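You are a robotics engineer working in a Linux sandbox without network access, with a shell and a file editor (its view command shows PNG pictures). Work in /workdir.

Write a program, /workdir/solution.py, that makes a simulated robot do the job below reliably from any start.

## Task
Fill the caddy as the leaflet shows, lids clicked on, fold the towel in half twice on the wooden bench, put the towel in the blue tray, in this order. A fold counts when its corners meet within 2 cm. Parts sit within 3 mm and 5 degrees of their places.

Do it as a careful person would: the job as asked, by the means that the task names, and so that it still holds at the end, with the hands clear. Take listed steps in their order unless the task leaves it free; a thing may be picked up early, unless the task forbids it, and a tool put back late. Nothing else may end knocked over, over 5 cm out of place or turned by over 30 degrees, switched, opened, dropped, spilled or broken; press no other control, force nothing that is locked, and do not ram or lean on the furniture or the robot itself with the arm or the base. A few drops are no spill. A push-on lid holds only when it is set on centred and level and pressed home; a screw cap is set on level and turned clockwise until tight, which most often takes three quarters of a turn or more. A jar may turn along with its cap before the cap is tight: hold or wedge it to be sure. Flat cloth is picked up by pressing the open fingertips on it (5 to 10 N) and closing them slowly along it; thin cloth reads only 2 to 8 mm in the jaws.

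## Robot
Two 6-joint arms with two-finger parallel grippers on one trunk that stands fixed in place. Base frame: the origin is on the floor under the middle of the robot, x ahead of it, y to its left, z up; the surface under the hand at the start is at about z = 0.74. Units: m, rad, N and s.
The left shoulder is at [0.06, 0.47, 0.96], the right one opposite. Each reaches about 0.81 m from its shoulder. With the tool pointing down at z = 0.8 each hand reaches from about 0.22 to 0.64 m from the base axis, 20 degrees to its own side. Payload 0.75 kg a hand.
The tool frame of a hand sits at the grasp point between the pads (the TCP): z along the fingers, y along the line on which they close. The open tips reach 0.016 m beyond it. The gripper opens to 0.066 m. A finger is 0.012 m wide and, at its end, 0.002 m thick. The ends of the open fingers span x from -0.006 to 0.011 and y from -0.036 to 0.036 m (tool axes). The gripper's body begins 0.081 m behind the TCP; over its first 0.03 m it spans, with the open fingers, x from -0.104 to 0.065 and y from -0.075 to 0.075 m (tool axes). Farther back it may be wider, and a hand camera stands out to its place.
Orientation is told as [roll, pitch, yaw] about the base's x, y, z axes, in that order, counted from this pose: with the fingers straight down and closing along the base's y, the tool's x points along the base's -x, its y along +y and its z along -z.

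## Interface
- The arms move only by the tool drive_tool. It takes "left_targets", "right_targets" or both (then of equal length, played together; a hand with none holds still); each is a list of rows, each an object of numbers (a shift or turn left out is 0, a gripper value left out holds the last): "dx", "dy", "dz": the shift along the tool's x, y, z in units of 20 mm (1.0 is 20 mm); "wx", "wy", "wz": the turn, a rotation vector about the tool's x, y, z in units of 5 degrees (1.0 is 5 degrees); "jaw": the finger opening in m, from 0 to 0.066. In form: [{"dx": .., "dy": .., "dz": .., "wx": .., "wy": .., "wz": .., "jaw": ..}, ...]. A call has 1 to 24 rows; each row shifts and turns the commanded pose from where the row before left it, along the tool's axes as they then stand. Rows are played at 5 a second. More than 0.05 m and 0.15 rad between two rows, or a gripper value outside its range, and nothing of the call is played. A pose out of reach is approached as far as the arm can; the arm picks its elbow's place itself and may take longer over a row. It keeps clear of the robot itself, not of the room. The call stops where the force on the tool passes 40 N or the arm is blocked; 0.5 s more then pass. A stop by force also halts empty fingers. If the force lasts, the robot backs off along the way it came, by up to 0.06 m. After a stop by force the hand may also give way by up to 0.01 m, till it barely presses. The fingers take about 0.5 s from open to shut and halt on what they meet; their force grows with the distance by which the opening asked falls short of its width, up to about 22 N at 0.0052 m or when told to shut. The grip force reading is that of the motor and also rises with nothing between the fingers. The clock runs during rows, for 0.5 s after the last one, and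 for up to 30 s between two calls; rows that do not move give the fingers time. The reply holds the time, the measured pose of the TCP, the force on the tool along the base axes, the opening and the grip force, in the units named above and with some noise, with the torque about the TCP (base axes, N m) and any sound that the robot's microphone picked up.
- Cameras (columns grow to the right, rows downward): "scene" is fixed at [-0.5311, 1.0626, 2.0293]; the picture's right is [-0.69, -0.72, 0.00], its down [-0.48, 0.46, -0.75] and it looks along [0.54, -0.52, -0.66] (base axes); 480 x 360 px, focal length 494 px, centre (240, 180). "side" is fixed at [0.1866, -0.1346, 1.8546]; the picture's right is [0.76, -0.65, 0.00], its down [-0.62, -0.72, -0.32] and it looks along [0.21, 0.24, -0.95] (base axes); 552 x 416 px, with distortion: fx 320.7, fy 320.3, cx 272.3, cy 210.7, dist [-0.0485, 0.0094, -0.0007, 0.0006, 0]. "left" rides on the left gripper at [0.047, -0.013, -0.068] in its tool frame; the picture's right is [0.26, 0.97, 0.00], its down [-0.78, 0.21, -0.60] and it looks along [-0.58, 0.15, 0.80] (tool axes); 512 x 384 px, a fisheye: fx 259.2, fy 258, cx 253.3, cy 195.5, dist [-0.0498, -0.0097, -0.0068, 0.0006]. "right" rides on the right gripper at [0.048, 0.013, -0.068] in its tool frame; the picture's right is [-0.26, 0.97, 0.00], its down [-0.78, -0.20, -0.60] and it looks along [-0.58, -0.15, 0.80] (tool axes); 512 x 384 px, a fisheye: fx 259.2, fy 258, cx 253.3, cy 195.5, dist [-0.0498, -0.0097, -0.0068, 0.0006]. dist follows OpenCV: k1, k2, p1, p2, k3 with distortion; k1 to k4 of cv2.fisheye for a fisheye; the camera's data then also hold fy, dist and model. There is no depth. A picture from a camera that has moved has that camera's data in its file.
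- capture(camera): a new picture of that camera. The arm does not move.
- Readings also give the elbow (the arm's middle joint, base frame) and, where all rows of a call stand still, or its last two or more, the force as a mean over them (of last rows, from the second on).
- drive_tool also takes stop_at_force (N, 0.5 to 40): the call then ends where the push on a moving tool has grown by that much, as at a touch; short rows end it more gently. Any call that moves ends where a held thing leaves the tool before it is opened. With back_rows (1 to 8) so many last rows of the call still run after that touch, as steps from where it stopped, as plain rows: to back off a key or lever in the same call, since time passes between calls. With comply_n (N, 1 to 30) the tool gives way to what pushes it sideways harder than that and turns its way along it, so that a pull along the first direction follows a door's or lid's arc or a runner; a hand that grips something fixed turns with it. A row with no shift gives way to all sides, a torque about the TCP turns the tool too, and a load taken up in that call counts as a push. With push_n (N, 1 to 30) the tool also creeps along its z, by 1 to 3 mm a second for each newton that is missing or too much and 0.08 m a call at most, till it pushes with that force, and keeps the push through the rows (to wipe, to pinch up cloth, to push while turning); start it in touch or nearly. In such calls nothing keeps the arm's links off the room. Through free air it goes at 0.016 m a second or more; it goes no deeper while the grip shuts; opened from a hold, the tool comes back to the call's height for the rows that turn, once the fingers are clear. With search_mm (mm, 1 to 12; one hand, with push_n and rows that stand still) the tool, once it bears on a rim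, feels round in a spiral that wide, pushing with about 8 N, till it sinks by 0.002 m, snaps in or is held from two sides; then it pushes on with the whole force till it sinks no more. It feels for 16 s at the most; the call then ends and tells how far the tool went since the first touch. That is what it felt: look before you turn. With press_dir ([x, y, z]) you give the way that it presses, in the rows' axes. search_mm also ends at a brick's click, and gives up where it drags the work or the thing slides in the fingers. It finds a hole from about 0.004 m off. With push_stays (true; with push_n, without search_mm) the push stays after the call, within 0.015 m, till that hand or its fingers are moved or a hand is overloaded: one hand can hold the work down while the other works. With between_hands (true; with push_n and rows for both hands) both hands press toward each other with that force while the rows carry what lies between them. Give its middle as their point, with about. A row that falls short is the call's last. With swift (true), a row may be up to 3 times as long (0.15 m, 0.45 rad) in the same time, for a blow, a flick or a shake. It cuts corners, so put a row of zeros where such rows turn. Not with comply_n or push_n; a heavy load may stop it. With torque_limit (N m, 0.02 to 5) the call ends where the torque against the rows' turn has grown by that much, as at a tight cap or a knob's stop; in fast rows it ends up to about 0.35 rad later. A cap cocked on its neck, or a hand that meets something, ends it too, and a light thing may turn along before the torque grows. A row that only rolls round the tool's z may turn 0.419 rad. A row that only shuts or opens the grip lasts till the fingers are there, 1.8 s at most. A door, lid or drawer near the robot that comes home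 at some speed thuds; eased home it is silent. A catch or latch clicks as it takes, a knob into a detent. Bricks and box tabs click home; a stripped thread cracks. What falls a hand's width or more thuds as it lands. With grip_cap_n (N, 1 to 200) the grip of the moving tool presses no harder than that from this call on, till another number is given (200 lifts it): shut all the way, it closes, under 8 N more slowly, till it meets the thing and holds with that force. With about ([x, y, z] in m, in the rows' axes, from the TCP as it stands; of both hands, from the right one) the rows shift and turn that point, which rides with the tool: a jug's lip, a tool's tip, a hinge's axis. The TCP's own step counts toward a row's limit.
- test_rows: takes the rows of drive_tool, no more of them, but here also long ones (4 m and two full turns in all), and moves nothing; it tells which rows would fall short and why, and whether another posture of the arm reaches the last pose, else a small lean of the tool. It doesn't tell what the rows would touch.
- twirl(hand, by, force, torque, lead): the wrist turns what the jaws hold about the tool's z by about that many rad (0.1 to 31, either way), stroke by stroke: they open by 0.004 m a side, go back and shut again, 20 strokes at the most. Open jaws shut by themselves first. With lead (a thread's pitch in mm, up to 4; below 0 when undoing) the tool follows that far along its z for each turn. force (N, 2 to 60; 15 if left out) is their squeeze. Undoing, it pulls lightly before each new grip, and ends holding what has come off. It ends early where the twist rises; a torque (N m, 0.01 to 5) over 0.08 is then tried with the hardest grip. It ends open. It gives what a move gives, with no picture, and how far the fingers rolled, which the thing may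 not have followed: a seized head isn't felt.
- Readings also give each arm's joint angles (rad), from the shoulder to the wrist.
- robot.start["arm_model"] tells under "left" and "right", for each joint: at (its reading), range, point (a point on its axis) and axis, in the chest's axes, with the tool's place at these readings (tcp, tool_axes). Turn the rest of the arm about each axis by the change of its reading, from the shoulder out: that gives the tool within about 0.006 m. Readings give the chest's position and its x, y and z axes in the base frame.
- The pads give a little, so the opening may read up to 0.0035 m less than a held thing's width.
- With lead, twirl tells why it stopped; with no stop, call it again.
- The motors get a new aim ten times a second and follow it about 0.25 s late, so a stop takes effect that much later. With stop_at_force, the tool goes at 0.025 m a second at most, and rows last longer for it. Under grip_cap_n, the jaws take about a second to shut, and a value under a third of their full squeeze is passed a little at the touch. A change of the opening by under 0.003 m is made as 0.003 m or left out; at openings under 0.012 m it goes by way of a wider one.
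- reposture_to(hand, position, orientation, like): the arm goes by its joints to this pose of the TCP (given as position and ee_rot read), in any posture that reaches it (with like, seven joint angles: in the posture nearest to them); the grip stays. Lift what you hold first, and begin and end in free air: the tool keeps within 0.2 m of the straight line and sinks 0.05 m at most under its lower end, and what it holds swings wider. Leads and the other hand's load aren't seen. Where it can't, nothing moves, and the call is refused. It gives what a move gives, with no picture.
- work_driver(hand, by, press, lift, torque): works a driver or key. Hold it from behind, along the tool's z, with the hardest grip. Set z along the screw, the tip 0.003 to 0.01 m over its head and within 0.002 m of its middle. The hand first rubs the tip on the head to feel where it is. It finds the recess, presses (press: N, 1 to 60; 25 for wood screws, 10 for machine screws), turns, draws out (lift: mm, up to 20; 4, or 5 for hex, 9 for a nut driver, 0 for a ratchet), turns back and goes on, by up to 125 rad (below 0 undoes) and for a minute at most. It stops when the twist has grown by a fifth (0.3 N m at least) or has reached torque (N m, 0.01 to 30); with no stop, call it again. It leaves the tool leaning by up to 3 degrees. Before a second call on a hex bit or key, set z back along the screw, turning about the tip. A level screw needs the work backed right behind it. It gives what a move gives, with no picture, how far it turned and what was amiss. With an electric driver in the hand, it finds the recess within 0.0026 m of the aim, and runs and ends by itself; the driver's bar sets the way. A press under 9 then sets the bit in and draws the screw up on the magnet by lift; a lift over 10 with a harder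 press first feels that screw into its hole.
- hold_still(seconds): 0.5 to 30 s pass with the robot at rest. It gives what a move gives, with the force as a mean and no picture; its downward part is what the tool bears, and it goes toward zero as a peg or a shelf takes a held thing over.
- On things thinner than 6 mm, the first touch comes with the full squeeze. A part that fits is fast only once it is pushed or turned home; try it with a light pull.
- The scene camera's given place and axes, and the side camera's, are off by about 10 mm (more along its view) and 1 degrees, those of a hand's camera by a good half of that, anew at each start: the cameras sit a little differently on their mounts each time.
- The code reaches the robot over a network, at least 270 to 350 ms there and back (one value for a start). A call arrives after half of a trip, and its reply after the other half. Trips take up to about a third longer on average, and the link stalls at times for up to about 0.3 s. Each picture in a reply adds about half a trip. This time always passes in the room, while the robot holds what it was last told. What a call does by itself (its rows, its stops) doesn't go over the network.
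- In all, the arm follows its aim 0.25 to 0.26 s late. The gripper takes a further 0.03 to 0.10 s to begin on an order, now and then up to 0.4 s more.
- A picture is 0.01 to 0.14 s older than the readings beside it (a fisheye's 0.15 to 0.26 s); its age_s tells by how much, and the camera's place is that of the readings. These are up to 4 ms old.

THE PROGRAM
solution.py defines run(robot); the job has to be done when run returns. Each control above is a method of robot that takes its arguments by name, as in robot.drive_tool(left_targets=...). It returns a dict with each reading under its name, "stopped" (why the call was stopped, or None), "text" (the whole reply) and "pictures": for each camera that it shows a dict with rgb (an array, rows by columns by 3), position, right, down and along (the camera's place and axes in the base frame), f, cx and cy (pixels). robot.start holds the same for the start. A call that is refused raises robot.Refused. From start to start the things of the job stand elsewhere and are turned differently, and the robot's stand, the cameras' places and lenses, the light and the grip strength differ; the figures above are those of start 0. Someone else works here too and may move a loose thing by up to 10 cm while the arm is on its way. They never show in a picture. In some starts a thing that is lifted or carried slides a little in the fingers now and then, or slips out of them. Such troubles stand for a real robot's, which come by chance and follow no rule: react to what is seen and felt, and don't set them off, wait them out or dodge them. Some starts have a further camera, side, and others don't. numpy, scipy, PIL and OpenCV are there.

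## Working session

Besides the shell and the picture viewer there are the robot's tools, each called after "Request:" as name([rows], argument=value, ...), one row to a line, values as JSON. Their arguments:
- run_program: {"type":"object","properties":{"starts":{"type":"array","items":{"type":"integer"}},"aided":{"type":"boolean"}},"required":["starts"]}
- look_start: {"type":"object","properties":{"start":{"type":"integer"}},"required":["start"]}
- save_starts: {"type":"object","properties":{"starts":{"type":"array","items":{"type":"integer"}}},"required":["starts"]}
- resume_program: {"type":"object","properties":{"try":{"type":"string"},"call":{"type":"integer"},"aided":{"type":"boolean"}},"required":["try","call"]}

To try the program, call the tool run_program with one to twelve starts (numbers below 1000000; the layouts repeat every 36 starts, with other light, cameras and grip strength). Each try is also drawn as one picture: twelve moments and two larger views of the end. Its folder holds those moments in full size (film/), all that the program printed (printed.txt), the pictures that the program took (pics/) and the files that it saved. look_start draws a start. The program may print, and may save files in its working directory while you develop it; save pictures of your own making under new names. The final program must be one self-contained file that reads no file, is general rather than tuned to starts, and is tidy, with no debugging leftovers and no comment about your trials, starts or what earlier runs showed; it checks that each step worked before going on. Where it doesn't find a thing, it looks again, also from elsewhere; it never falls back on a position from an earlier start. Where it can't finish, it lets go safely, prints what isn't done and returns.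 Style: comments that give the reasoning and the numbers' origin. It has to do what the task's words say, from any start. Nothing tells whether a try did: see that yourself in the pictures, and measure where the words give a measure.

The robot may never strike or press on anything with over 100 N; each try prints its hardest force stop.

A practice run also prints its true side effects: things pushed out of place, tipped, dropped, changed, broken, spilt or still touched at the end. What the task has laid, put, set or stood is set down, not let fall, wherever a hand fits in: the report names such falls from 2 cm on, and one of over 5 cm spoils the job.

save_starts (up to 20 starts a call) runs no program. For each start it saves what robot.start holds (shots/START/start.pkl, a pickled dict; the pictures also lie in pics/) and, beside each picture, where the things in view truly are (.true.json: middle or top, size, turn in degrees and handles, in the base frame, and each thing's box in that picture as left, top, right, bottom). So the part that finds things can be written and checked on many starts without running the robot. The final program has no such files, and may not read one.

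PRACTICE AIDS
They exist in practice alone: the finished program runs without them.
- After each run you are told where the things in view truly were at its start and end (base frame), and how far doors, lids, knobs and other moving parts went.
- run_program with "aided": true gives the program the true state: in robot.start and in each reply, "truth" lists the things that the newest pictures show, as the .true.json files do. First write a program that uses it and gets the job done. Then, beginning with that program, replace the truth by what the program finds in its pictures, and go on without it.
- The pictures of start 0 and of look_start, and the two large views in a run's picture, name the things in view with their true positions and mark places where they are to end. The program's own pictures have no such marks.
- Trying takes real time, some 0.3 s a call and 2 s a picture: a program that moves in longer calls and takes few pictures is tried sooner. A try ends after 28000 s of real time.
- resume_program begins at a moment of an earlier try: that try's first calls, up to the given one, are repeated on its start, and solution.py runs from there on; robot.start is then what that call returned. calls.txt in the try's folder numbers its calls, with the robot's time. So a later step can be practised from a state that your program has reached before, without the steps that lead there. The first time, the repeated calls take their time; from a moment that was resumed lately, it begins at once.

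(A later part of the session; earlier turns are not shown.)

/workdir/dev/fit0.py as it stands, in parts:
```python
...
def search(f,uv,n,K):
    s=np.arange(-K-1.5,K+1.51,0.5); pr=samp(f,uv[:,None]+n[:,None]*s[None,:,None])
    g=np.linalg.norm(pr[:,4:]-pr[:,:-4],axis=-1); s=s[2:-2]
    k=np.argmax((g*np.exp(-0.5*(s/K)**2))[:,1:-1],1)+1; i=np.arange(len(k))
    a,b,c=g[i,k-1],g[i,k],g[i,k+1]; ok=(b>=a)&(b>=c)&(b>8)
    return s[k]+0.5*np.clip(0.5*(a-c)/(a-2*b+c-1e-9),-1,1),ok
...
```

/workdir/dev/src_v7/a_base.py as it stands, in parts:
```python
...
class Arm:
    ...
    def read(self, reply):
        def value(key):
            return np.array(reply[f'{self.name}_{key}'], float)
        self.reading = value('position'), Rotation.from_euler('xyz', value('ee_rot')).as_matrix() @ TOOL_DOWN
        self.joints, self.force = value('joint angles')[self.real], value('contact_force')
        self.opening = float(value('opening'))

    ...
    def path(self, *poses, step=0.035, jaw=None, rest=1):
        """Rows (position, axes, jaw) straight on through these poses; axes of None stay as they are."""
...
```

Request:
run_program(starts=[2064,2065,2066,2067,2068,2069,2070,2071,2072,2073,2074,2075], aided=true)

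```text
start 2064: the program ran to its end; ended at 148 s after 68 calls; force stops 0; side effects: none; picture: runs/088_start2064/film.png
truly, at the start (base frame, m): topping caddy middle [0.33, 0.365, 0.755], turned -96.0 degrees; syrup bottle middle [0.433, 0.57, 0.799], turned 118.0 degrees; oil bottle middle [0.586, 0.399, 0.799], turned -176.0 degrees; sugar shaker middle [0.578, 0.47, 0.772], turned 111.0 degrees; cocoa shaker middle [0.659, 0.399, 0.772], turned 175.0 degrees; bottle lid middle [0.553, 0.531, 0.757], turned 92.0 degrees; bottle lid middle [0.645, 0.511, 0.757], turned 141.0 degrees; shaker lid middle [0.475, 0.349, 0.747], turned 81.0 degrees; shaker lid middle [0.453, 0.484, 0.747], turned 155.0 degrees; towel middle [0.46, 0.046, 0.741], its own corners [[0.288, -0.183, 0.741], [0.605, -0.195, 0.741], [0.625, 0.266, 0.741], [0.309, 0.279, 0.743]], 100% lying open; wooden bench top [0.56, 0.05, 0.74], turned -90.0 degrees; blue tray top [0.415, -0.315, 0.745], turned -90.0 degrees; blue tray middle [0.415, -0.315, 0.755], turned -90.0 degrees; topping set leaflet middle [0.765, 0.039, 0.873], turned -100.0 degrees
truly, at the end (base frame, m): topping caddy middle [0.33, 0.365, 0.755], turned -96.0 degrees; syrup bottle middle [0.433, 0.57, 0.799], turned 118.0 degrees; oil bottle middle [0.586, 0.399, 0.799], turned -176.0 degrees; sugar shaker middle [0.578, 0.47, 0.772], turned 111.0 degrees; cocoa shaker middle [0.659, 0.399, 0.772], turned 175.0 degrees; bottle lid middle [0.553, 0.531, 0.757], turned 92.0 degrees; bottle lid middle [0.645, 0.511, 0.757], turned 141.0 degrees; shaker lid middle [0.475, 0.349, 0.747], turned 81.0 degrees; shaker lid middle [0.453, 0.484, 0.747], turned 155.0 degrees; towel middle [0.39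, -0.338, 0.753], its own corners [[0.453, -0.229, 0.752], [0.453, -0.228, 0.75], [0.459, -0.233, 0.747], [0.459, -0.239, 0.746]], 22% lying open; wooden bench top [0.56, 0.05, 0.74], turned -90.0 degrees; blue tray top [0.415, -0.315, 0.745], turned -90.0 degrees; blue tray middle [0.415, -0.315, 0.755], turned -90.0 degrees

start 2065: the program ran to its end; ended at 146 s after 68 calls; force stops 0; side effects: none; picture: runs/088_start2065/film.png
truly, at the start (base frame, m): topping caddy middle [0.33, 0.331, 0.755], turned -93.0 degrees; syrup bottle middle [0.556, 0.423, 0.799], turned 130.0 degrees; oil bottle middle [0.536, 0.333, 0.799], turned -5.0 degrees; sugar shaker middle [0.644, 0.312, 0.772], turned 138.0 degrees; cocoa shaker middle [0.443, 0.445, 0.772], turned 108.0 degrees; bottle lid middle [0.592, 0.504, 0.757], turned 90.0 degrees; bottle lid middle [0.525, 0.276, 0.757], turned -73.0 degrees; shaker lid middle [0.416, 0.518, 0.747], turned 128.0 degrees; shaker lid middle [0.75, 0.415, 0.747], turned -46.0 degrees; towel middle [0.452, 0.004, 0.741], its own corners [[0.286, -0.229, 0.741], [0.604, -0.233, 0.741], [0.611, 0.229, 0.741], [0.294, 0.232, 0.743]], 100% lying open; wooden bench top [0.56, 0.0, 0.74], turned -90.0 degrees; blue tray top [0.415, -0.365, 0.745], turned -90.0 degrees; blue tray middle [0.415, -0.365, 0.755], turned -90.0 degrees
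truly, at the end (base frame, m): topping caddy middle [0.33, 0.331, 0.755], turned -93.0 degrees; syrup bottle middle [0.556, 0.423, 0.799], turned 130.0 degrees; oil bottle middle [0.536, 0.333, 0.799], turned -5.0 degrees; sugar shaker middle [0.644, 0.312, 0.772], turned 138.0 degrees; cocoa shaker middle [0.443, 0.445, 0.772], turned 108.0 degrees; bottle lid middle [0.592, 0.504, 0.757], turned 90.0 degrees; bottle lid middle [0.525, 0.276, 0.757], turned -73.0 degrees; shaker lid middle [0.416, 0.518, 0.747], turned 128.0 degrees; shaker lid middle [0.75, 0.415, 0.747], turned -46.0 degrees; towel middle [0.373, -0.39, 0.754], its own corners [[0.411, -0.276, 0.752], [0.408, -0.273, 0.75], [0.407, -0.266, 0.747], [0.409, -0.268, 0.746]], 22% lying open; wooden bench top [0.56, 0.0, 0.74], turned -90.0 degrees; blue tray top [0.415, -0.365, 0.745], turned -90.0 degrees; blue tray middle [0.415, -0.365, 0.755], turned -90.0 degrees

start 2066: the program ran to its end; ended at 153 s after 68 calls; force stops 0; side effects: none; picture: runs/088_start2066/film.png
truly, at the start (base frame, m): topping caddy middle [0.382, 0.345, 0.755], turned -90.0 degrees; syrup bottle middle [0.469, 0.53, 0.799], turned 178.0 degrees; oil bottle middle [0.76, 0.368, 0.799], turned -123.0 degrees; sugar shaker middle [0.554, 0.474, 0.772], turned 30.0 degrees; cocoa shaker middle [0.592, 0.276, 0.772], turned 137.0 degrees; bottle lid middle [0.621, 0.542, 0.757], turned 48.0 degrees; bottle lid middle [0.678, 0.386, 0.757], turned -85.0 degrees; shaker lid middle [0.578, 0.36, 0.747], turned -102.0 degrees; shaker lid middle [0.503, 0.364, 0.747], turned 42.0 degrees; towel middle [0.519, -0.004, 0.741], its own corners [[0.362, -0.243, 0.741], [0.679, -0.235, 0.741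], [0.67, 0.226, 0.741], [0.353, 0.218, 0.743]], 100% lying open; wooden bench top [0.61, 0.0, 0.74], turned -90.0 degrees; blue tray top [0.465, -0.365, 0.745], turned -90.0 degrees; blue tray middle [0.465, -0.365, 0.755], turned -90.0 degrees
truly, at the end (base frame, m): topping caddy middle [0.382, 0.345, 0.755], turned -90.0 degrees; syrup bottle middle [0.469, 0.53, 0.799], turned 178.0 degrees; oil bottle middle [0.76, 0.368, 0.799], turned -123.0 degrees; sugar shaker middle [0.554, 0.474, 0.772], turned 30.0 degrees; cocoa shaker middle [0.592, 0.276, 0.772], turned 137.0 degrees; bottle lid middle [0.621, 0.542, 0.757], turned 48.0 degrees; bottle lid middle [0.678, 0.386, 0.757], turned -85.0 degrees; shaker lid middle [0.578, 0.36, 0.747], turned -102.0 degrees; shaker lid middle [0.503, 0.364, 0.747], turned 42.0 degrees; towel middle [0.448, -0.393, 0.753], its own corners [[0.512, -0.288, 0.75], [0.51, -0.287, 0.749], [0.512, -0.287, 0.747], [0.513, -0.293, 0.746]], 21% lying open; wooden bench top [0.61, 0.0, 0.74], turned -90.0 degrees; blue tray top [0.465, -0.365, 0.745], turned -90.0 degrees; blue tray middle [0.465, -0.365, 0.755], turned -90.0 degrees

start 2067: the program ran to its end; ended at 148 s after 68 calls; force stops 0; side effects: none; picture: runs/088_start2067/film.png
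truly, at the start (base frame, m): topping caddy middle [0.325, 0.448, 0.755], turned -98.0 degrees; syrup bottle middle [0.672, 0.39, 0.799], turned -124.0 degrees; oil bottle middle [0.606, 0.315, 0.799], turned 103.0 degrees; sugar shaker middle [0.412, 0.592, 0.772], turned -36.0 degrees; cocoa shaker middle [0.658, 0.511, 0.772], turned -104.0 degrees; bottle lid middle [0.438, 0.326, 0.757], turned 146.0 degrees; bottle lid middle [0.448, 0.445, 0.757], turned -27.0 degrees; shaker lid middle [0.521, 0.329, 0.747], turned 93.0 degrees; shaker lid middle [0.573, 0.467, 0.747], turned 134.0 degrees; towel middle [0.452, 0.054, 0.741], its own corners [[0.286, -0.179, 0.741], [0.604, -0.183, 0.741], [0.611, 0.279, 0.741], [0.294, 0.282, 0.743]], 100% lying open; wooden bench top [0.56, 0.05, 0.74], turned -90.0 degrees; blue tray top [0.415, -0.315, 0.745], turned -90.0 degrees; blue tray middle [0.415, -0.315, 0.755], turned -90.0 degrees
truly, at the end (base frame, m): topping caddy middle [0.325, 0.448, 0.755], turned -98.0 degrees; syrup bottle middle [0.672, 0.39, 0.799], turned -124.0 degrees; oil bottle middle [0.606, 0.315, 0.799], turned 103.0 degrees; sugar shaker middle [0.412, 0.592, 0.772], turned -36.0 degrees; cocoa shaker middle [0.658, 0.511, 0.772], turned -104.0 degrees; bottle lid middle [0.438, 0.326, 0.757], turned 146.0 degrees; bottle lid middle [0.448, 0.445, 0.757], turned -27.0 degrees; shaker lid middle [0.521, 0.329, 0.747], turned 93.0 degrees; shaker lid middle [0.573, 0.467, 0.747], turned 134.0 degrees; towel middle [0.38, -0.347, 0.755], its own corners [[0.44, -0.236, 0.746], [0.411, -0.242, 0.75], [0.425, -0.237, 0.748], [0.422, -0.243, 0.746]], 21% lying open; wooden bench top [0.56, 0.05, 0.74], turned -90.0 degrees; blue tray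 top [0.415, -0.315, 0.745], turned -90.0 degrees; blue tray middle [0.415, -0.315, 0.755], turned -90.0 degrees

start 2068: the program ran to its end; ended at 161 s after 68 calls; force stops 0; side effects: none; picture: runs/088_start2068/film.png
truly, at the start (base frame, m): topping caddy middle [0.395, 0.37, 0.755], turned -77.0 degrees; syrup bottle middle [0.595, 0.538, 0.799], turned 3.0 degrees; oil bottle middle [0.717, 0.369, 0.799], turned 130.0 degrees; sugar shaker middle [0.703, 0.517, 0.772], turned -125.0 degrees; cocoa shaker middle [0.546, 0.349, 0.772], turned 0.0 degrees; bottle lid middle [0.618, 0.34, 0.757], turned -84.0 degrees; bottle lid middle [0.348, 0.501, 0.757], turned 111.0 degrees; shaker lid middle [0.699, 0.28, 0.747], turned -5.0 degrees; shaker lid middle [0.636, 0.431, 0.747], turned 26.0 degrees; towel middle [0.483, 0.011, 0.741], its own corners [[0.318, -0.223, 0.741], [0.635, -0.225, 0.741], [0.641, 0.236, 0.741], [0.324, 0.239, 0.743]], 100% lying open; wooden bench top [0.61, 0.0, 0.74], turned -90.0 degrees; blue tray top [0.465, -0.365, 0.745], turned -90.0 degrees; blue tray middle [0.465, -0.365, 0.755], turned -90.0 degrees
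truly, at the end (base frame, m): topping caddy middle [0.395, 0.37, 0.755], turned -77.0 degrees; syrup bottle middle [0.595, 0.538, 0.799], turned 3.0 degrees; oil bottle middle [0.717, 0.369, 0.799], turned 130.0 degrees; sugar shaker middle [0.703, 0.517, 0.772], turned -125.0 degrees; cocoa shaker middle [0.546, 0.349, 0.772], turned 0.0 degrees; bottle lid middle [0.618, 0.34, 0.757], turned -84.0 degrees; bottle lid middle [0.348, 0.501, 0.757], turned 111.0 degrees; shaker lid middle [0.699, 0.28, 0.747], turned -5.0 degrees; shaker lid middle [0.636, 0.431, 0.747], turned 26.0 degrees; towel middle [0.428, -0.386, 0.752], its own corners [[0.47, -0.275, 0.755], [0.469, -0.271, 0.754], [0.466, -0.262, 0.758], [0.472, -0.264, 0.746]], 24% lying open; wooden bench top [0.61, 0.0, 0.74], turned -90.0 degrees; blue tray top [0.465, -0.365, 0.745], turned -90.0 degrees; blue tray middle [0.465, -0.365, 0.755], turned -90.0 degrees

start 2069: the program ran to its end; ended at 151 s after 68 calls; force stops 0; side effects: none; picture: runs/088_start2069/film.png
truly, at the start (base frame, m): topping caddy middle [0.373, 0.384, 0.755], turned -82.0 degrees; syrup bottle middle [0.605, 0.284, 0.799], turned -15.0 degrees; oil bottle middle [0.589, 0.557, 0.799], turned -166.0 degrees; sugar shaker middle [0.513, 0.429, 0.772], turned -67.0 degrees; cocoa shaker middle [0.497, 0.338, 0.772], turned -167.0 degrees; bottle lid middle [0.439, 0.496, 0.757], turned -174.0 degrees; bottle lid middle [0.701, 0.42, 0.757], turned 179.0 degrees; shaker lid middle [0.627, 0.463, 0.747], turned -107.0 degrees; shaker lid middle [0.684, 0.34, 0.747], turned 74.0 degrees; towel middle [0.518, -0.002, 0.741], its own corners [[0.361, -0.241, 0.741], [0.678, -0.233,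 0.741], [0.669, 0.228, 0.741], [0.352, 0.221, 0.743]], 100% lying open; wooden bench top [0.61, 0.0, 0.74], turned -90.0 degrees; blue tray top [0.465, -0.365, 0.745], turned -90.0 degrees; blue tray middle [0.465, -0.365, 0.755], turned -90.0 degrees
truly, at the end (base frame, m): topping caddy middle [0.373, 0.384, 0.755], turned -82.0 degrees; syrup bottle middle [0.605, 0.284, 0.799], turned -15.0 degrees; oil bottle middle [0.589, 0.557, 0.799], turned -166.0 degrees; sugar shaker middle [0.513, 0.429, 0.772], turned -67.0 degrees; cocoa shaker middle [0.497, 0.338, 0.772], turned -167.0 degrees; bottle lid middle [0.439, 0.496, 0.757], turned -174.0 degrees; bottle lid middle [0.701, 0.42, 0.757], turned 179.0 degrees; shaker lid middle [0.627, 0.463, 0.747], turned -107.0 degrees; shaker lid middle [0.684, 0.34, 0.747], turned 74.0 degrees; towel middle [0.43, -0.392, 0.753], its own corners [[0.485, -0.289, 0.753], [0.484, -0.285, 0.752], [0.483, -0.275, 0.747], [0.486, -0.279, 0.746]], 22% lying open; wooden bench top [0.61, 0.0, 0.74], turned -90.0 degrees; blue tray top [0.465, -0.365, 0.745], turned -90.0 degrees; blue tray middle [0.465, -0.365, 0.755], turned -90.0 degrees

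start 2070: the program ran to its end; ended at 230 s after 113 calls; force stops 0; side effects: none; picture: runs/088_start2070/film.png
truly, at the start (base frame, m): topping caddy middle [0.434, 0.334, 0.755], turned -86.0 degrees; syrup bottle middle [0.591, 0.48, 0.799], turned 63.0 degrees; oil bottle middle [0.637, 0.365, 0.799], turned -122.0 degrees; sugar shaker middle [0.791, 0.43, 0.772], turned -93.0 degrees; cocoa shaker middle [0.504, 0.49, 0.772], turned 132.0 degrees; bottle lid middle [0.651, 0.255, 0.757], turned 74.0 degrees; bottle lid middle [0.749, 0.311, 0.757], turned -79.0 degrees; shaker lid middle [0.563, 0.359, 0.747], turned -31.0 degrees; shaker lid middle [0.359, 0.503, 0.747], turned -33.0 degrees; towel middle [0.47, 0.021, 0.741], its own corners [[0.309, -0.215, 0.741], [0.626, -0.213, 0.741], [0.625, 0.249, 0.741], [0.308, 0.246, 0.743]], 100% lying open; wooden bench top [0.61, 0.0, 0.74], turned -90.0 degrees; blue tray top [0.465, -0.365, 0.745], turned -90.0 degrees; blue tray middle [0.465, -0.365, 0.755], turned -90.0 degrees
truly, at the end (base frame, m): topping caddy middle [0.434, 0.334, 0.755], turned -86.0 degrees; syrup bottle middle [0.591, 0.48, 0.799], turned 63.0 degrees; oil bottle middle [0.637, 0.365, 0.799], turned -122.0 degrees; sugar shaker middle [0.791, 0.43, 0.772], turned -93.0 degrees; cocoa shaker middle [0.504, 0.49, 0.772], turned 132.0 degrees; bottle lid middle [0.651, 0.255, 0.757], turned 74.0 degrees; bottle lid middle [0.749, 0.311, 0.757], turned -79.0 degrees; shaker lid middle [0.563, 0.359, 0.747], turned -31.0 degrees; shaker lid middle [0.359, 0.503, 0.747], turned -33.0 degrees; towel middle [0.451, -0.39, 0.753], its own corners [[0.529, -0.295, 0.75], [0.523, -0.291, 0.749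], [0.525, -0.288, 0.747], [0.524, -0.287, 0.746]], 21% lying open; wooden bench top [0.61, 0.0, 0.74], turned -90.0 degrees; blue tray top [0.465, -0.365, 0.745], turned -90.0 degrees; blue tray middle [0.465, -0.365, 0.755], turned -90.0 degrees

start 2071: the program ran to its end; ended at 148 s after 68 calls; force stops 0; side effects: none; picture: runs/088_start2071/film.png
truly, at the start (base frame, m): topping caddy middle [0.329, 0.375, 0.755], turned -96.0 degrees; syrup bottle middle [0.61, 0.355, 0.799], turned 179.0 degrees; oil bottle middle [0.757, 0.494, 0.799], turned -17.0 degrees; sugar shaker middle [0.678, 0.307, 0.772], turned 10.0 degrees; cocoa shaker middle [0.486, 0.392, 0.772], turned 5.0 degrees; bottle lid middle [0.662, 0.441, 0.757], turned 15.0 degrees; bottle lid middle [0.595, 0.446, 0.757], turned 157.0 degrees; shaker lid middle [0.301, 0.545, 0.747], turned 77.0 degrees; shaker lid middle [0.516, 0.494, 0.747], turned -96.0 degrees; towel middle [0.492, 0.062, 0.741], its own corners [[0.35, -0.186, 0.741], [0.666, -0.159, 0.741], [0.629, 0.301, 0.741], [0.313, 0.274, 0.743]], 100% lying open; wooden bench top [0.56, 0.05, 0.74], turned -90.0 degrees; blue tray top [0.415, -0.315, 0.745], turned -90.0 degrees; blue tray middle [0.415, -0.315, 0.755], turned -90.0 degrees; topping set leaflet middle [0.773, 0.015, 0.873], turned -84.0 degrees
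truly, at the end (base frame, m): topping caddy middle [0.329, 0.375, 0.755], turned -96.0 degrees; syrup bottle middle [0.61, 0.355, 0.799], turned 179.0 degrees; oil bottle middle [0.757, 0.494, 0.799], turned -17.0 degrees; sugar shaker middle [0.678, 0.307, 0.772], turned 10.0 degrees; cocoa shaker middle [0.486, 0.392, 0.772], turned 5.0 degrees; bottle lid middle [0.662, 0.441, 0.757], turned 15.0 degrees; bottle lid middle [0.595, 0.446, 0.757], turned 157.0 degrees; shaker lid middle [0.301, 0.545, 0.747], turned 77.0 degrees; shaker lid middle [0.516, 0.494, 0.747], turned -96.0 degrees; towel middle [0.378, -0.339, 0.754], its own corners [[0.418, -0.223, 0.753], [0.421, -0.223, 0.752], [0.421, -0.221, 0.747], [0.422, -0.224, 0.746]], 22% lying open; wooden bench top [0.56, 0.05, 0.74], turned -90.0 degrees; blue tray top [0.415, -0.315, 0.745], turned -90.0 degrees; blue tray middle [0.415, -0.315, 0.755], turned -90.0 degrees

start 2072: the program ran to its end; ended at 149 s after 68 calls; force stops 0; side effects: none; picture: runs/088_start2072/film.png
truly, at the start (base frame, m): topping caddy middle [0.31, 0.367, 0.755], turned -93.0 degrees; syrup bottle middle [0.711, 0.476, 0.799], turned -128.0 degrees; oil bottle middle [0.535, 0.419, 0.799], turned -57.0 degrees; sugar shaker middle [0.457, 0.418, 0.772], turned 120.0 degrees; cocoa shaker middle [0.474, 0.574, 0.772], turned -156.0 degrees; bottle lid middle [0.326, 0.472, 0.757], turned -164.0 degrees; bottle lid middle [0.683, 0.373, 0.757], turned -113.0 degrees; shaker lid middle [0.566, 0.345, 0.747], turned -146.0 degrees; shaker lid middle [0.639, 0.53, 0.747], turned 55.0 degrees; towel middle [0.442, 0.048, 0.741], its own corners [[0.27, -0.18, 0.741], [0.587, -0.193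, 0.741], [0.607, 0.268, 0.741], [0.291, 0.281, 0.743]], 100% lying open; wooden bench top [0.56, 0.05, 0.74], turned -90.0 degrees; blue tray top [0.415, -0.315, 0.745], turned -90.0 degrees; blue tray middle [0.415, -0.315, 0.755], turned -90.0 degrees
truly, at the end (base frame, m): topping caddy middle [0.31, 0.367, 0.755], turned -93.0 degrees; syrup bottle middle [0.711, 0.476, 0.799], turned -128.0 degrees; oil bottle middle [0.535, 0.419, 0.799], turned -57.0 degrees; sugar shaker middle [0.457, 0.418, 0.772], turned 120.0 degrees; cocoa shaker middle [0.474, 0.574, 0.772], turned -156.0 degrees; bottle lid middle [0.326, 0.472, 0.757], turned -164.0 degrees; bottle lid middle [0.683, 0.373, 0.757], turned -113.0 degrees; shaker lid middle [0.566, 0.345, 0.747], turned -146.0 degrees; shaker lid middle [0.639, 0.53, 0.747], turned 55.0 degrees; towel middle [0.406, -0.332, 0.752], its own corners [[0.482, -0.232, 0.751], [0.482, -0.232, 0.75], [0.481, -0.233, 0.748], [0.483, -0.24, 0.746]], 21% lying open; wooden bench top [0.56, 0.05, 0.74], turned -90.0 degrees; blue tray top [0.415, -0.315, 0.745], turned -90.0 degrees; blue tray middle [0.415, -0.315, 0.755], turned -90.0 degrees

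start 2073: the program ran to its end; ended at 156 s after 68 calls; force stops 0; side effects: none; picture: runs/088_start2073/film.png
truly, at the start (base frame, m): topping caddy middle [0.328, 0.406, 0.755], turned -91.0 degrees; syrup bottle middle [0.544, 0.368, 0.799], turned -47.0 degrees; oil bottle middle [0.64, 0.46, 0.799], turned 159.0 degrees; sugar shaker middle [0.55, 0.467, 0.772], turned 106.0 degrees; cocoa shaker middle [0.403, 0.569, 0.772], turned 111.0 degrees; bottle lid middle [0.44, 0.465, 0.757], turned -128.0 degrees; bottle lid middle [0.281, 0.536, 0.757], turned -169.0 degrees; shaker lid middle [0.443, 0.333, 0.747], turned 66.0 degrees; shaker lid middle [0.735, 0.344, 0.747], turned 88.0 degrees; towel middle [0.452, 0.054, 0.741], its own corners [[0.286, -0.179, 0.741], [0.604, -0.183, 0.741], [0.611, 0.279, 0.741], [0.294, 0.282, 0.743]], 100% lying open; wooden bench top [0.56, 0.05, 0.74], turned -90.0 degrees; blue tray top [0.415, -0.315, 0.745], turned -90.0 degrees; blue tray middle [0.415, -0.315, 0.755], turned -90.0 degrees
truly, at the end (base frame, m): topping caddy middle [0.328, 0.406, 0.755], turned -91.0 degrees; syrup bottle middle [0.544, 0.368, 0.799], turned -47.0 degrees; oil bottle middle [0.64, 0.46, 0.799], turned 159.0 degrees; sugar shaker middle [0.55, 0.467, 0.772], turned 106.0 degrees; cocoa shaker middle [0.403, 0.569, 0.772], turned 111.0 degrees; bottle lid middle [0.44, 0.465, 0.757], turned -128.0 degrees; bottle lid middle [0.281, 0.536, 0.757], turned -169.0 degrees; shaker lid middle [0.443, 0.333, 0.747], turned 66.0 degrees; shaker lid middle [0.735, 0.344, 0.747], turned 88.0 degrees; towel middle [0.396, -0.339, 0.754], its own corners [[0.45, -0.231, 0.752], [0.451, -0.23, 0.751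], [0.452, -0.223, 0.748], [0.455, -0.229, 0.746]], 23% lying open; wooden bench top [0.56, 0.05, 0.74], turned -90.0 degrees; blue tray top [0.415, -0.315, 0.745], turned -90.0 degrees; blue tray middle [0.415, -0.315, 0.755], turned -90.0 degrees

start 2074: the program ran to its end; ended at 157 s after 69 calls; force stops 0; side effects: none; picture: runs/088_start2074/film.png
truly, at the start (base frame, m): topping caddy middle [0.393, 0.335, 0.755], turned -90.0 degrees; syrup bottle middle [0.577, 0.313, 0.799], turned 71.0 degrees; oil bottle middle [0.533, 0.416, 0.799], turned -102.0 degrees; sugar shaker middle [0.674, 0.29, 0.772], turned -31.0 degrees; cocoa shaker middle [0.591, 0.566, 0.772], turned 3.0 degrees; bottle lid middle [0.664, 0.438, 0.757], turned 148.0 degrees; bottle lid middle [0.5, 0.282, 0.757], turned -155.0 degrees; shaker lid middle [0.436, 0.478, 0.747], turned -43.0 degrees; shaker lid middle [0.329, 0.489, 0.747], turned 170.0 degrees; towel middle [0.547, 0.004, 0.741], its own corners [[0.371, -0.221, 0.741], [0.688, -0.239, 0.741], [0.717, 0.22, 0.741], [0.401, 0.239, 0.743]], 100% lying open; wooden bench top [0.61, 0.0, 0.74], turned -90.0 degrees; blue tray top [0.465, -0.365, 0.745], turned -90.0 degrees; blue tray middle [0.465, -0.365, 0.755], turned -90.0 degrees
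truly, at the end (base frame, m): topping caddy middle [0.393, 0.335, 0.755], turned -90.0 degrees; syrup bottle middle [0.577, 0.313, 0.799], turned 71.0 degrees; oil bottle middle [0.533, 0.416, 0.799], turned -102.0 degrees; sugar shaker middle [0.674, 0.29, 0.772], turned -31.0 degrees; cocoa shaker middle [0.591, 0.566, 0.772], turned 3.0 degrees; bottle lid middle [0.664, 0.438, 0.757], turned 148.0 degrees; bottle lid middle [0.5, 0.282, 0.757], turned -155.0 degrees; shaker lid middle [0.436, 0.478, 0.747], turned -43.0 degrees; shaker lid middle [0.329, 0.489, 0.747], turned 170.0 degrees; towel middle [0.45, -0.394, 0.755], its own corners [[0.518, -0.295, 0.758], [0.518, -0.293, 0.758], [0.515, -0.293, 0.748], [0.515, -0.299, 0.746]], 21% lying open; wooden bench top [0.61, 0.0, 0.74], turned -90.0 degrees; blue tray top [0.465, -0.365, 0.745], turned -90.0 degrees; blue tray middle [0.465, -0.365, 0.755], turned -90.0 degrees

start 2075: the program ran to its end; ended at 160 s after 69 calls; force stops 0; side effects: none; picture: runs/088_start2075/film.png
truly, at the start (base frame, m): topping caddy middle [0.336, 0.391, 0.755], turned -115.0 degrees; syrup bottle middle [0.501, 0.315, 0.799], turned 178.0 degrees; oil bottle middle [0.544, 0.429, 0.799], turned 169.0 degrees; sugar shaker middle [0.475, 0.516, 0.772], turned -165.0 degrees; cocoa shaker middle [0.68, 0.481, 0.772], turned 81.0 degrees; bottle lid middle [0.615, 0.454, 0.757], turned 131.0 degrees; bottle lid middle [0.36, 0.568, 0.757], turned 73.0 degrees; shaker lid middle [0.422, 0.59, 0.747], turned -1.0 degrees; shaker lid middle [0.644, 0.375, 0.747], turned -52.0 degrees; towel middle [0.477, 0.063, 0.741], its own corners [[0.305, -0.166, 0.741], [0.622, -0.179, 0.741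], [0.642, 0.281, 0.741], [0.326, 0.295, 0.743]], 100% lying open; wooden bench top [0.56, 0.05, 0.74], turned -90.0 degrees; blue tray top [0.415, -0.315, 0.745], turned -90.0 degrees; blue tray middle [0.415, -0.315, 0.755], turned -90.0 degrees
truly, at the end (base frame, m): topping caddy middle [0.336, 0.391, 0.755], turned -115.0 degrees; syrup bottle middle [0.501, 0.315, 0.799], turned 178.0 degrees; oil bottle middle [0.544, 0.429, 0.799], turned 169.0 degrees; sugar shaker middle [0.475, 0.516, 0.772], turned -165.0 degrees; cocoa shaker middle [0.68, 0.481, 0.772], turned 81.0 degrees; bottle lid middle [0.615, 0.454, 0.757], turned 131.0 degrees; bottle lid middle [0.36, 0.568, 0.757], turned 73.0 degrees; shaker lid middle [0.422, 0.59, 0.747], turned -1.0 degrees; shaker lid middle [0.644, 0.375, 0.747], turned -52.0 degrees; towel middle [0.393, -0.342, 0.753], its own corners [[0.463, -0.249, 0.753], [0.462, -0.246, 0.752], [0.456, -0.235, 0.748], [0.46, -0.236, 0.746]], 22% lying open; wooden bench top [0.56, 0.05, 0.74], turned -90.0 degrees; blue tray top [0.415, -0.315, 0.745], turned -90.0 degrees; blue tray middle [0.415, -0.315, 0.755], turned -90.0 degrees
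```

```bash
cd /workdir; python dev/gp.py 88 88; python dev/pk.py 088 | sed 's/ f1.*|fold 2/ fold 2/'
```

```text
088_2069 n1 shift -15 -14  -4 x   0 | hand [ -96. -199.] z 24 17 jaw 4.7 3.1 top 30 c0-c3 [0 5] c0-c1 [ 1 -3] br 1.6 end -3 Fz 10 (0.015, 0.029)
088_2075 n1 shift -14 -11  -2 x   2 | hand [ -96. -194.] z 24 18 jaw 5.8 3.1 top 33 c0-c3 [-3  1] c0-c1 [-1  0] br 2.1 end -2 Fz 9 (0.015, 0.029)
088_2073 n1 shift -12 -11  -2 x  -1 | hand [-100. -198.] z 28 23 jaw 8.0 3.1 top 36 c0-c3 [-3 10] c0-c1 [0 0] br -1.0 end 1 Fz 9 (0.015, 0.029)
088_2065 n1 shift -11  -9  -5 x   4 | hand [-120. -192.] z 23 16 jaw 3.2 2.5 top 30 c0-c3 [2 3] c0-c1 [-1 -1] br -5.2 end 8 Fz 9 (0.015, 0.029)
088_2068 n1 shift -11 -12  -5 x   1 | hand [-103. -195.] z 24 17 jaw 6.4 5.5 top 33 c0-c3 [-2  0] c0-c1 [ 0 -5] br -0.5 end 4 Fz 10 (0.02, 0.032)
088_2070 n4 shift -11 -10  -7 x   3 | hand [-112. -165.] z 27 21 jaw 8.0 2.8 top 32 c0-c3 [4 3] c0-c1 [ 3 -3] br -4.2 end 2 Fz 12 (0.02, 0.032)
088_2071 n1 shift  -6  -1  -4 x  -1 | hand [ -95. -196.] z 32 28 jaw 3.7 3.1 top 36 c0-c3 [3 7] c0-c1 [-2  5] br -0.5 end 2 Fz 12 (0.015, 0.029)
088_2067 n1 shift  -4  -2   0 x   9 | hand [-115. -179.] z 20 14 jaw 5.0 3.6 top 36 c0-c3 [10 11] c0-c1 [20  8] br -5.2 end 2 Fz 10 (0.015, 0.029)
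088_2066 n1 shift   1   3   0 x   1 | hand [-110. -186.] z 23 20 jaw 3.7 2.7 top 43 c0-c3 [2 4] c0-c1 [1 1] br -3.6 end 2 Fz 12 (0.02, 0.032)
088_2064 n1 shift   2   0  -1 x  -1 | hand [-102. -192.] z 26 20 jaw 4.3 3.5 top 39 c0-c3 [-2  8] c0-c1 [ 1 -3] br -2.1 end -8 Fz 9 (0.02, 0.032)
088_2074 n1 shift   3   0  -1 x   0 | hand [-106. -193.] z 22 14 jaw 4.5 4.2 top 34 c0-c3 [4 1] c0-c1 [ 0 -5] br 0.5 end 3 Fz 6 (0.02, 0.032)
088_2072 n1 shift   4   4   0 x   0 | hand [-119. -184.] z 20 12 jaw 3.2 2.0 top 32 c0-c3 [2 4] c0-c1 [0 0] br -4.7 end 7 Fz 10 (0.02, 0.032)
2064 (0.02, 0.032) fold 2 -2,8 -3,11 3,7 S=12 top 39 |in tray -6,10 -6,11 0,6 S=13 top 49 j3.5
2065 (0.015, 0.029) fold 2 2,3 3,4 1,7 S=7 top 30 |in tray 2,-8 -1,-5 -2,2 S=12 top 63 j2.5
2066 (0.02, 0.032) fold 2 2,4 1,3 2,6 S=7 top 43 |in tray -1,5 -3,6 -1,6 S=7 top 50 j2.7
2067 (0.015, 0.029) fold 2 10,11 -10,3 6,6 S=22 top 36 |in tray 18,7 -11,1 3,6 S=30 top 71 j3.6
2068 (0.02, 0.032) fold 2 -2,0 -2,5 -2,7 S=11 top 33 |in tray -2,-11 -3,-7 -6,2 S=14 top 58 j5.5
2069 (0.015, 0.029) fold 2 0,5 -1,8 -1,8 S=9 top 30 |in tray -1,-10 -2,-6 -3,4 S=15 top 56 j3.1
2070 (0.02, 0.032) fold 2 4,3 1,6 1,6 S=7 top 32 |in tray 5,-8 -1,-4 1,-1 S=10 top 47 j2.8
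2071 (0.015, 0.029) fold 2 3,7 5,2 2,7 S=10 top 36 |in tray -4,1 -1,1 -1,3 S=8 top 64 j3.1
2072 (0.02, 0.032) fold 2 2,4 2,4 0,7 S=7 top 32 |in tray -1,8 -1,8 -2,7 S=9 top 45 j2.0
2073 (0.015, 0.029) fold 2 -3,10 -3,10 0,8 S=12 top 36 |in tray -5,-2 -4,-1 -3,6 S=9 top 60 j3.1
2074 (0.02, 0.032) fold 2 4,1 4,6 2,7 S=13 top 34 |in tray 3,4 3,6 0,6 S=14 top 54 j4.2
2075 (0.015, 0.029) fold 2 -3,1 -2,1 -4,3 S=9 top 33 |in tray 3,-13 2,-10 -4,1 S=16 top 53 j3.1
```

```bash
cd /workdir; grep -h "scoop room\|pinched\|shut r\|touch r" runs/088_start2070/out.txt | cut -c1-130; for b in 081 086 087 088; do python dev/pk.py $b | sed 's/ st .*|fold 2/ fold 2/; s/ top.*//; s/(0.*)//' | sed 's/ 0\.0[0-9]*//'; done | awk '{print}' | sort -k3,3 -t' ' | awk '{printf "%s\n",$0}' | sort -t' ' -k3,3n | paste - - | column -t; grep -v "^seen\|scoop" runs/088_start2067/out.txt | cut -c1-135 | head -12
```

```text
pinched [0.002, 0.002]
scoop room 0.053 30 0.0005000000000000286
[59] t=121.8 touch r p=[ 0.396  -0.19    0.7639] e=[ 1.9 -0.3  0.4] eR=[-0.2 -0.4 -0.2] F=[ 4.8  3.5 -3.5] jaw=0.036
[60] t=125.2 shut r p=[ 0.3985 -0.156   0.7553] e=[ 0.8 -2.6  0.8] eR=[-0.2 -0.4 -0.1] F=[-5.7 -5.2  7.3] jaw=0.0
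pinched [0.0]
scoop room 0.059 30 0.0035000000000000313
[74] t=149.3 touch r p=[ 0.3906 -0.1856  0.7645] e=[-0.9 -0.6  0.1] eR=[0.  0.1 0. ] F=[ 2.1  1.7 -2.5] jaw=0.0396
[75] t=153.0 shut r p=[ 0.396  -0.1536  0.756 ] e=[ 0.2 -3.   1.6] eR=[ 0.6 -0.2 -0.1] F=[-5.3 -6.1  9.4] jaw=0.0016
pinched [0.0]
scoop room 0.061 30 0.0025000000000000304
[89] t=177.0 touch r p=[ 0.3965 -0.1786  0.7656] e=[ 1.1 -0.3  0. ] eR=[ 0.1 -0.1 -0.1] F=[ 2.4  3.1 -3.2] jaw=0.0448
[90] t=180.9 shut r p=[ 0.4021 -0.1492  0.7552] e=[ 2.7 -3.2  0.9] eR=[ 0.3 -0.4 -0.2] F=[-5.2 -5.4  9.1] jaw=0.0
pinched [0.0]
scoop room 0.078 30 0.0015000000000000295
[104] t=204.6 touch r p=[ 0.3941 -0.1593  0.7671] e=[-1.   0.1 -0.2] eR=[ 0.   0.2 -0. ] F=[-0.6 -0.2 -3.4] jaw=0.0516
[105] t=208.8 shut r p=[ 0.4043 -0.1308  0.7607] e=[ 4.8 -0.6  6.4] eR=[ 0.6 -0.6 -0.7] F=[-5.  -5.7 12.4] jaw=0.008
pinched [0.0028]
VAR (0.015, 0.029)
[9] start corners [[286, -179, 741], [604, -183, 741], [611, 279, 741], [294, 282, 743]] top 0.743 open 1.0 d01 318 d23 317 d03 461 d12
pinched [0.0021, 0.0021]
pinned False
[26] fold 1 corners [[455, -188, 741], [473, -183, 741], [479, 278, 743], [471, 273, 741]] top 0.775 open 0.52 d01 18 d23 9 d03 461 d12
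[32] drawn corners [[371, -310, 746], [383, -297, 746], [481, 85, 743], [474, 79, 741]] top 0.871 open 0.43 d01 17 d23 9 d03 402 d12 39
[40] p4 corners [[521, 14, 743], [510, 13, 741], [480, 83, 743], [474, 78, 741]] top 0.798 open 0.31 d01 11 d23 8 d03 79 d12 76 
[42] p5 corners [[499, 52, 745], [488, 50, 744], [480, 84, 743], [474, 78, 741]] top 0.784 open 0.29 d01 11 d23 8 d03 36 d12 34 
[44] p6 corners [[478, 86, 745], [465, 81, 744], [479, 84, 743], [473, 78, 741]] top 0.778 open 0.26 d01 13 d23 8 d03 10 d12 14 
[44] t=97.2  r p=[0.3384 0.0785 0.7813] e=[-1.  -1.2 -1.1] eR=[-0.  -0.2 -0.1] F=[ -4.5 -14.9   2.6] jaw=0.002
[45] p7 corners [[481, 88, 744], [464, 82, 744], [480, 84, 743], [474, 78, 741]] top 0.775 open 0.26 d01 18 d23 8 d03 12 d12 16 
[45] t=98.9  r p=[0.339  0.0814 0.7722] e=[-0.3  1.9  2.8] eR=[0.3 0.1 0.3] F=[1.2 3.3 2. ] jaw=0.002bash: column: command not found
```

```bash
cd /workdir; cat > dev/f1c.py <<'E'
import sys,re,glob,os,numpy as np
R=[]
for d in sorted(glob.glob('/workdir/runs/*')):
    name=d.split('/')[-1]
    if not int(sys.argv[1])<=int(name[:3])<=int(sys.argv[2]) or not os.path.exists(d+'/out.txt'): continue
    t=open(d+'/out.txt').read(); C={m[1]:np.array(eval(m[2])) for m in re.finditer(r'\] (.*) corners (\[\[.*\]\]) top (\S+)',t)}
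    if not all(k in C for k in('fold 1','p4','fold 2','drawn')): continue
    a,b,c=C['fold 1'],C['p4'],C['fold 2']; e=C['drawn']
    br=re.search(r'bearing (\S+)',t)
    R.append(((a[1]-a[0])[0],f"{name[-4:]} f1 {(a[1]-a[0])[0]} {(a[2]-a[3])[0]} dr {(e[1]-e[0])[0]} p4 {(b[0]-b[1])[0]} f2 {(c[0]-c[1])[0]},{(c[0]-c[1])[1]} br {br[1]}"+(' P' if 'pinned True' in t else '')))
R=[r[1] for r in sorted(R)]
n=(len(R)+2)//3
for i in range(n): print(' | '.join(x.ljust(46) for x in R[i::n]))
E
python dev/f1c.py 76 88
```

```text
2011 f1 9 4 dr 12 p4 0 f2 2,-2 br -4.2         | 2041 f1 13 0 dr 7 p4 0 f2 1,-2 br -2.1 P       | 2071 f1 14 3 dr 10 p4 -2 f2 -2,5 br -0.5      
2004 f1 10 0 dr 8 p4 4 f2 5,-5 br -3.6         | 2048 f1 13 -2 dr 5 p4 1 f2 0,1 br 1.0          | 2073 f1 14 0 dr 8 p4 -1 f2 0,0 br -1.0        
2025 f1 10 4 dr 8 p4 0 f2 1,-2 br -5.2         | 2054 f1 13 1 dr 5 p4 2 f2 3,-3 br -1.6         | t239 f1 14 -2 dr 5 p4 4 f2 -1,13 br 0.5       
2065 f1 10 0 dr 8 p4 -1 f2 -1,-1 br -5.2       | 2056 f1 13 1 dr 7 p4 -1 f2 -3,8 br -1.0        | t244 f1 14 1 dr 7 p4 1 f2 2,-3 br -1.6        
t236 f1 10 1 dr 7 p4 2 f2 0,1 br 0.0           | 2058 f1 13 1 dr 11 p4 -1 f2 1,-4 br -2.6       | 2057 f1 15 3 dr 10 p4 -3 f2 1,2 br -5.2       
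2014 f1 11 -1 dr 7 p4 1 f2 3,-3 br 1.6         | 2060 f1 13 0 dr 12 p4 -3 f2 -3,3 br 0.5        | 2063 f1 15 0 dr 8 p4 -1 f2 0,1 br -0.5        
2040 f1 11 1 dr 7 p4 1 f2 2,-3 br -2.6         | 2072 f1 13 0 dr 9 p4 -1 f2 0,0 br -4.7         | 2006 f1 16 1 dr 8 p4 3 f2 2,1 br -1.0         
2010 f1 12 -1 dr 6 p4 1 f2 1,0 br -2.1         | t237 f1 13 1 dr 14 p4 -1 f2 0,-3 br -0.5       | 2039 f1 16 -2 dr 8 p4 -1 f2 -2,3 br 1.6 P     
2026 f1 12 1 dr 10 p4 3 f2 2,5 br -0.5         | t240 f1 13 1 dr 11 p4 1 f2 1,0 br -1.0         | 2074 f1 16 2 dr 1 p4 -4 f2 0,-5 br 0.5 P      
2031 f1 12 0 dr 7 p4 -3 f2 0,-1 br -6.2        | t245 f1 13 0 dr 5 p4 -2 f2 -1,-1 br -1.6       | 2005 f1 17 1 dr 5 p4 0 f2 -1,0 br -0.5 P      
2036 f1 12 -2 dr 6 p4 0 f2 2,-2 br -1.6        | 2008 f1 14 2 dr 10 p4 0 f2 -2,5 br -1.0        | 2007 f1 17 -1 dr 15 p4 1 f2 0,2 br -1.0 P     
2047 f1 12 1 dr 24 p4 1 f2 0,-3 br -2.6        | 2029 f1 14 1 dr 10 p4 4 f2 1,11 br -1.0        | 2009 f1 17 30 dr 7 p4 0 f2 -1,5 br -0.5 P     
2052 f1 12 1 dr 6 p4 1 f2 3,-5 br -3.1         | 2033 f1 14 0 dr 6 p4 -1 f2 -2,3 br 0.5         | t243 f1 17 1 dr 5 p4 3 f2 4,-1 br -0.5        
2070 f1 12 0 dr 8 p4 1 f2 3,-3 br -4.2         | 2053 f1 14 1 dr 9 p4 0 f2 1,-1 br -1.6         | 2003 f1 18 -1 dr 16 p4 -2 f2 -3,4 br 2.6 P    
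t235 f1 12 7 dr 10 p4 0 f2 0,3 br 2.1          | 2055 f1 14 1 dr 8 p4 5 f2 7,-8 br -1.6         | 2067 f1 18 8 dr 12 p4 11 f2 20,8 br -5.2      
t238 f1 12 3 dr 5 p4 1 f2 0,0 br -0.5          | 2059 f1 14 -1 dr 6 p4 0 f2 1,-1 br -6.7        | 2075 f1 19 -3 dr 10 p4 -2 f2 -1,0 br 2.1 P    
t241 f1 12 3 dr 5 p4 2 f2 3,-2 br 0.0          | 2064 f1 14 4 dr 6 p4 1 f2 1,-3 br -2.1         | 2044 f1 20 9 dr 0 p4 14 f2 16,0 br -2.6       
t246 f1 12 -1 dr 6 p4 -1 f2 -2,6 br -1.0       | 2066 f1 14 2 dr 7 p4 1 f2 1,1 br -3.6          | 2061 f1 21 4 dr 13 p4 16 f2 11,0 br -6.7      
2012 f1 13 -1 dr 8 p4 0 f2 -2,6 br 0.5         | 2068 f1 14 -2 dr 14 p4 -2 f2 0,-5 br -0.5      | 2062 f1 21 1 dr 13 p4 2 f2 5,1 br -4.2        
2013 f1 13 0 dr 10 p4 -3 f2 -3,3 br 0.0        | 2069 f1 14 -2 dr 7 p4 1 f2 1,-3 br 1.6         | t242 f1 37 2 dr 8 p4 -6 f2 -4,-8 br -5.2      
```

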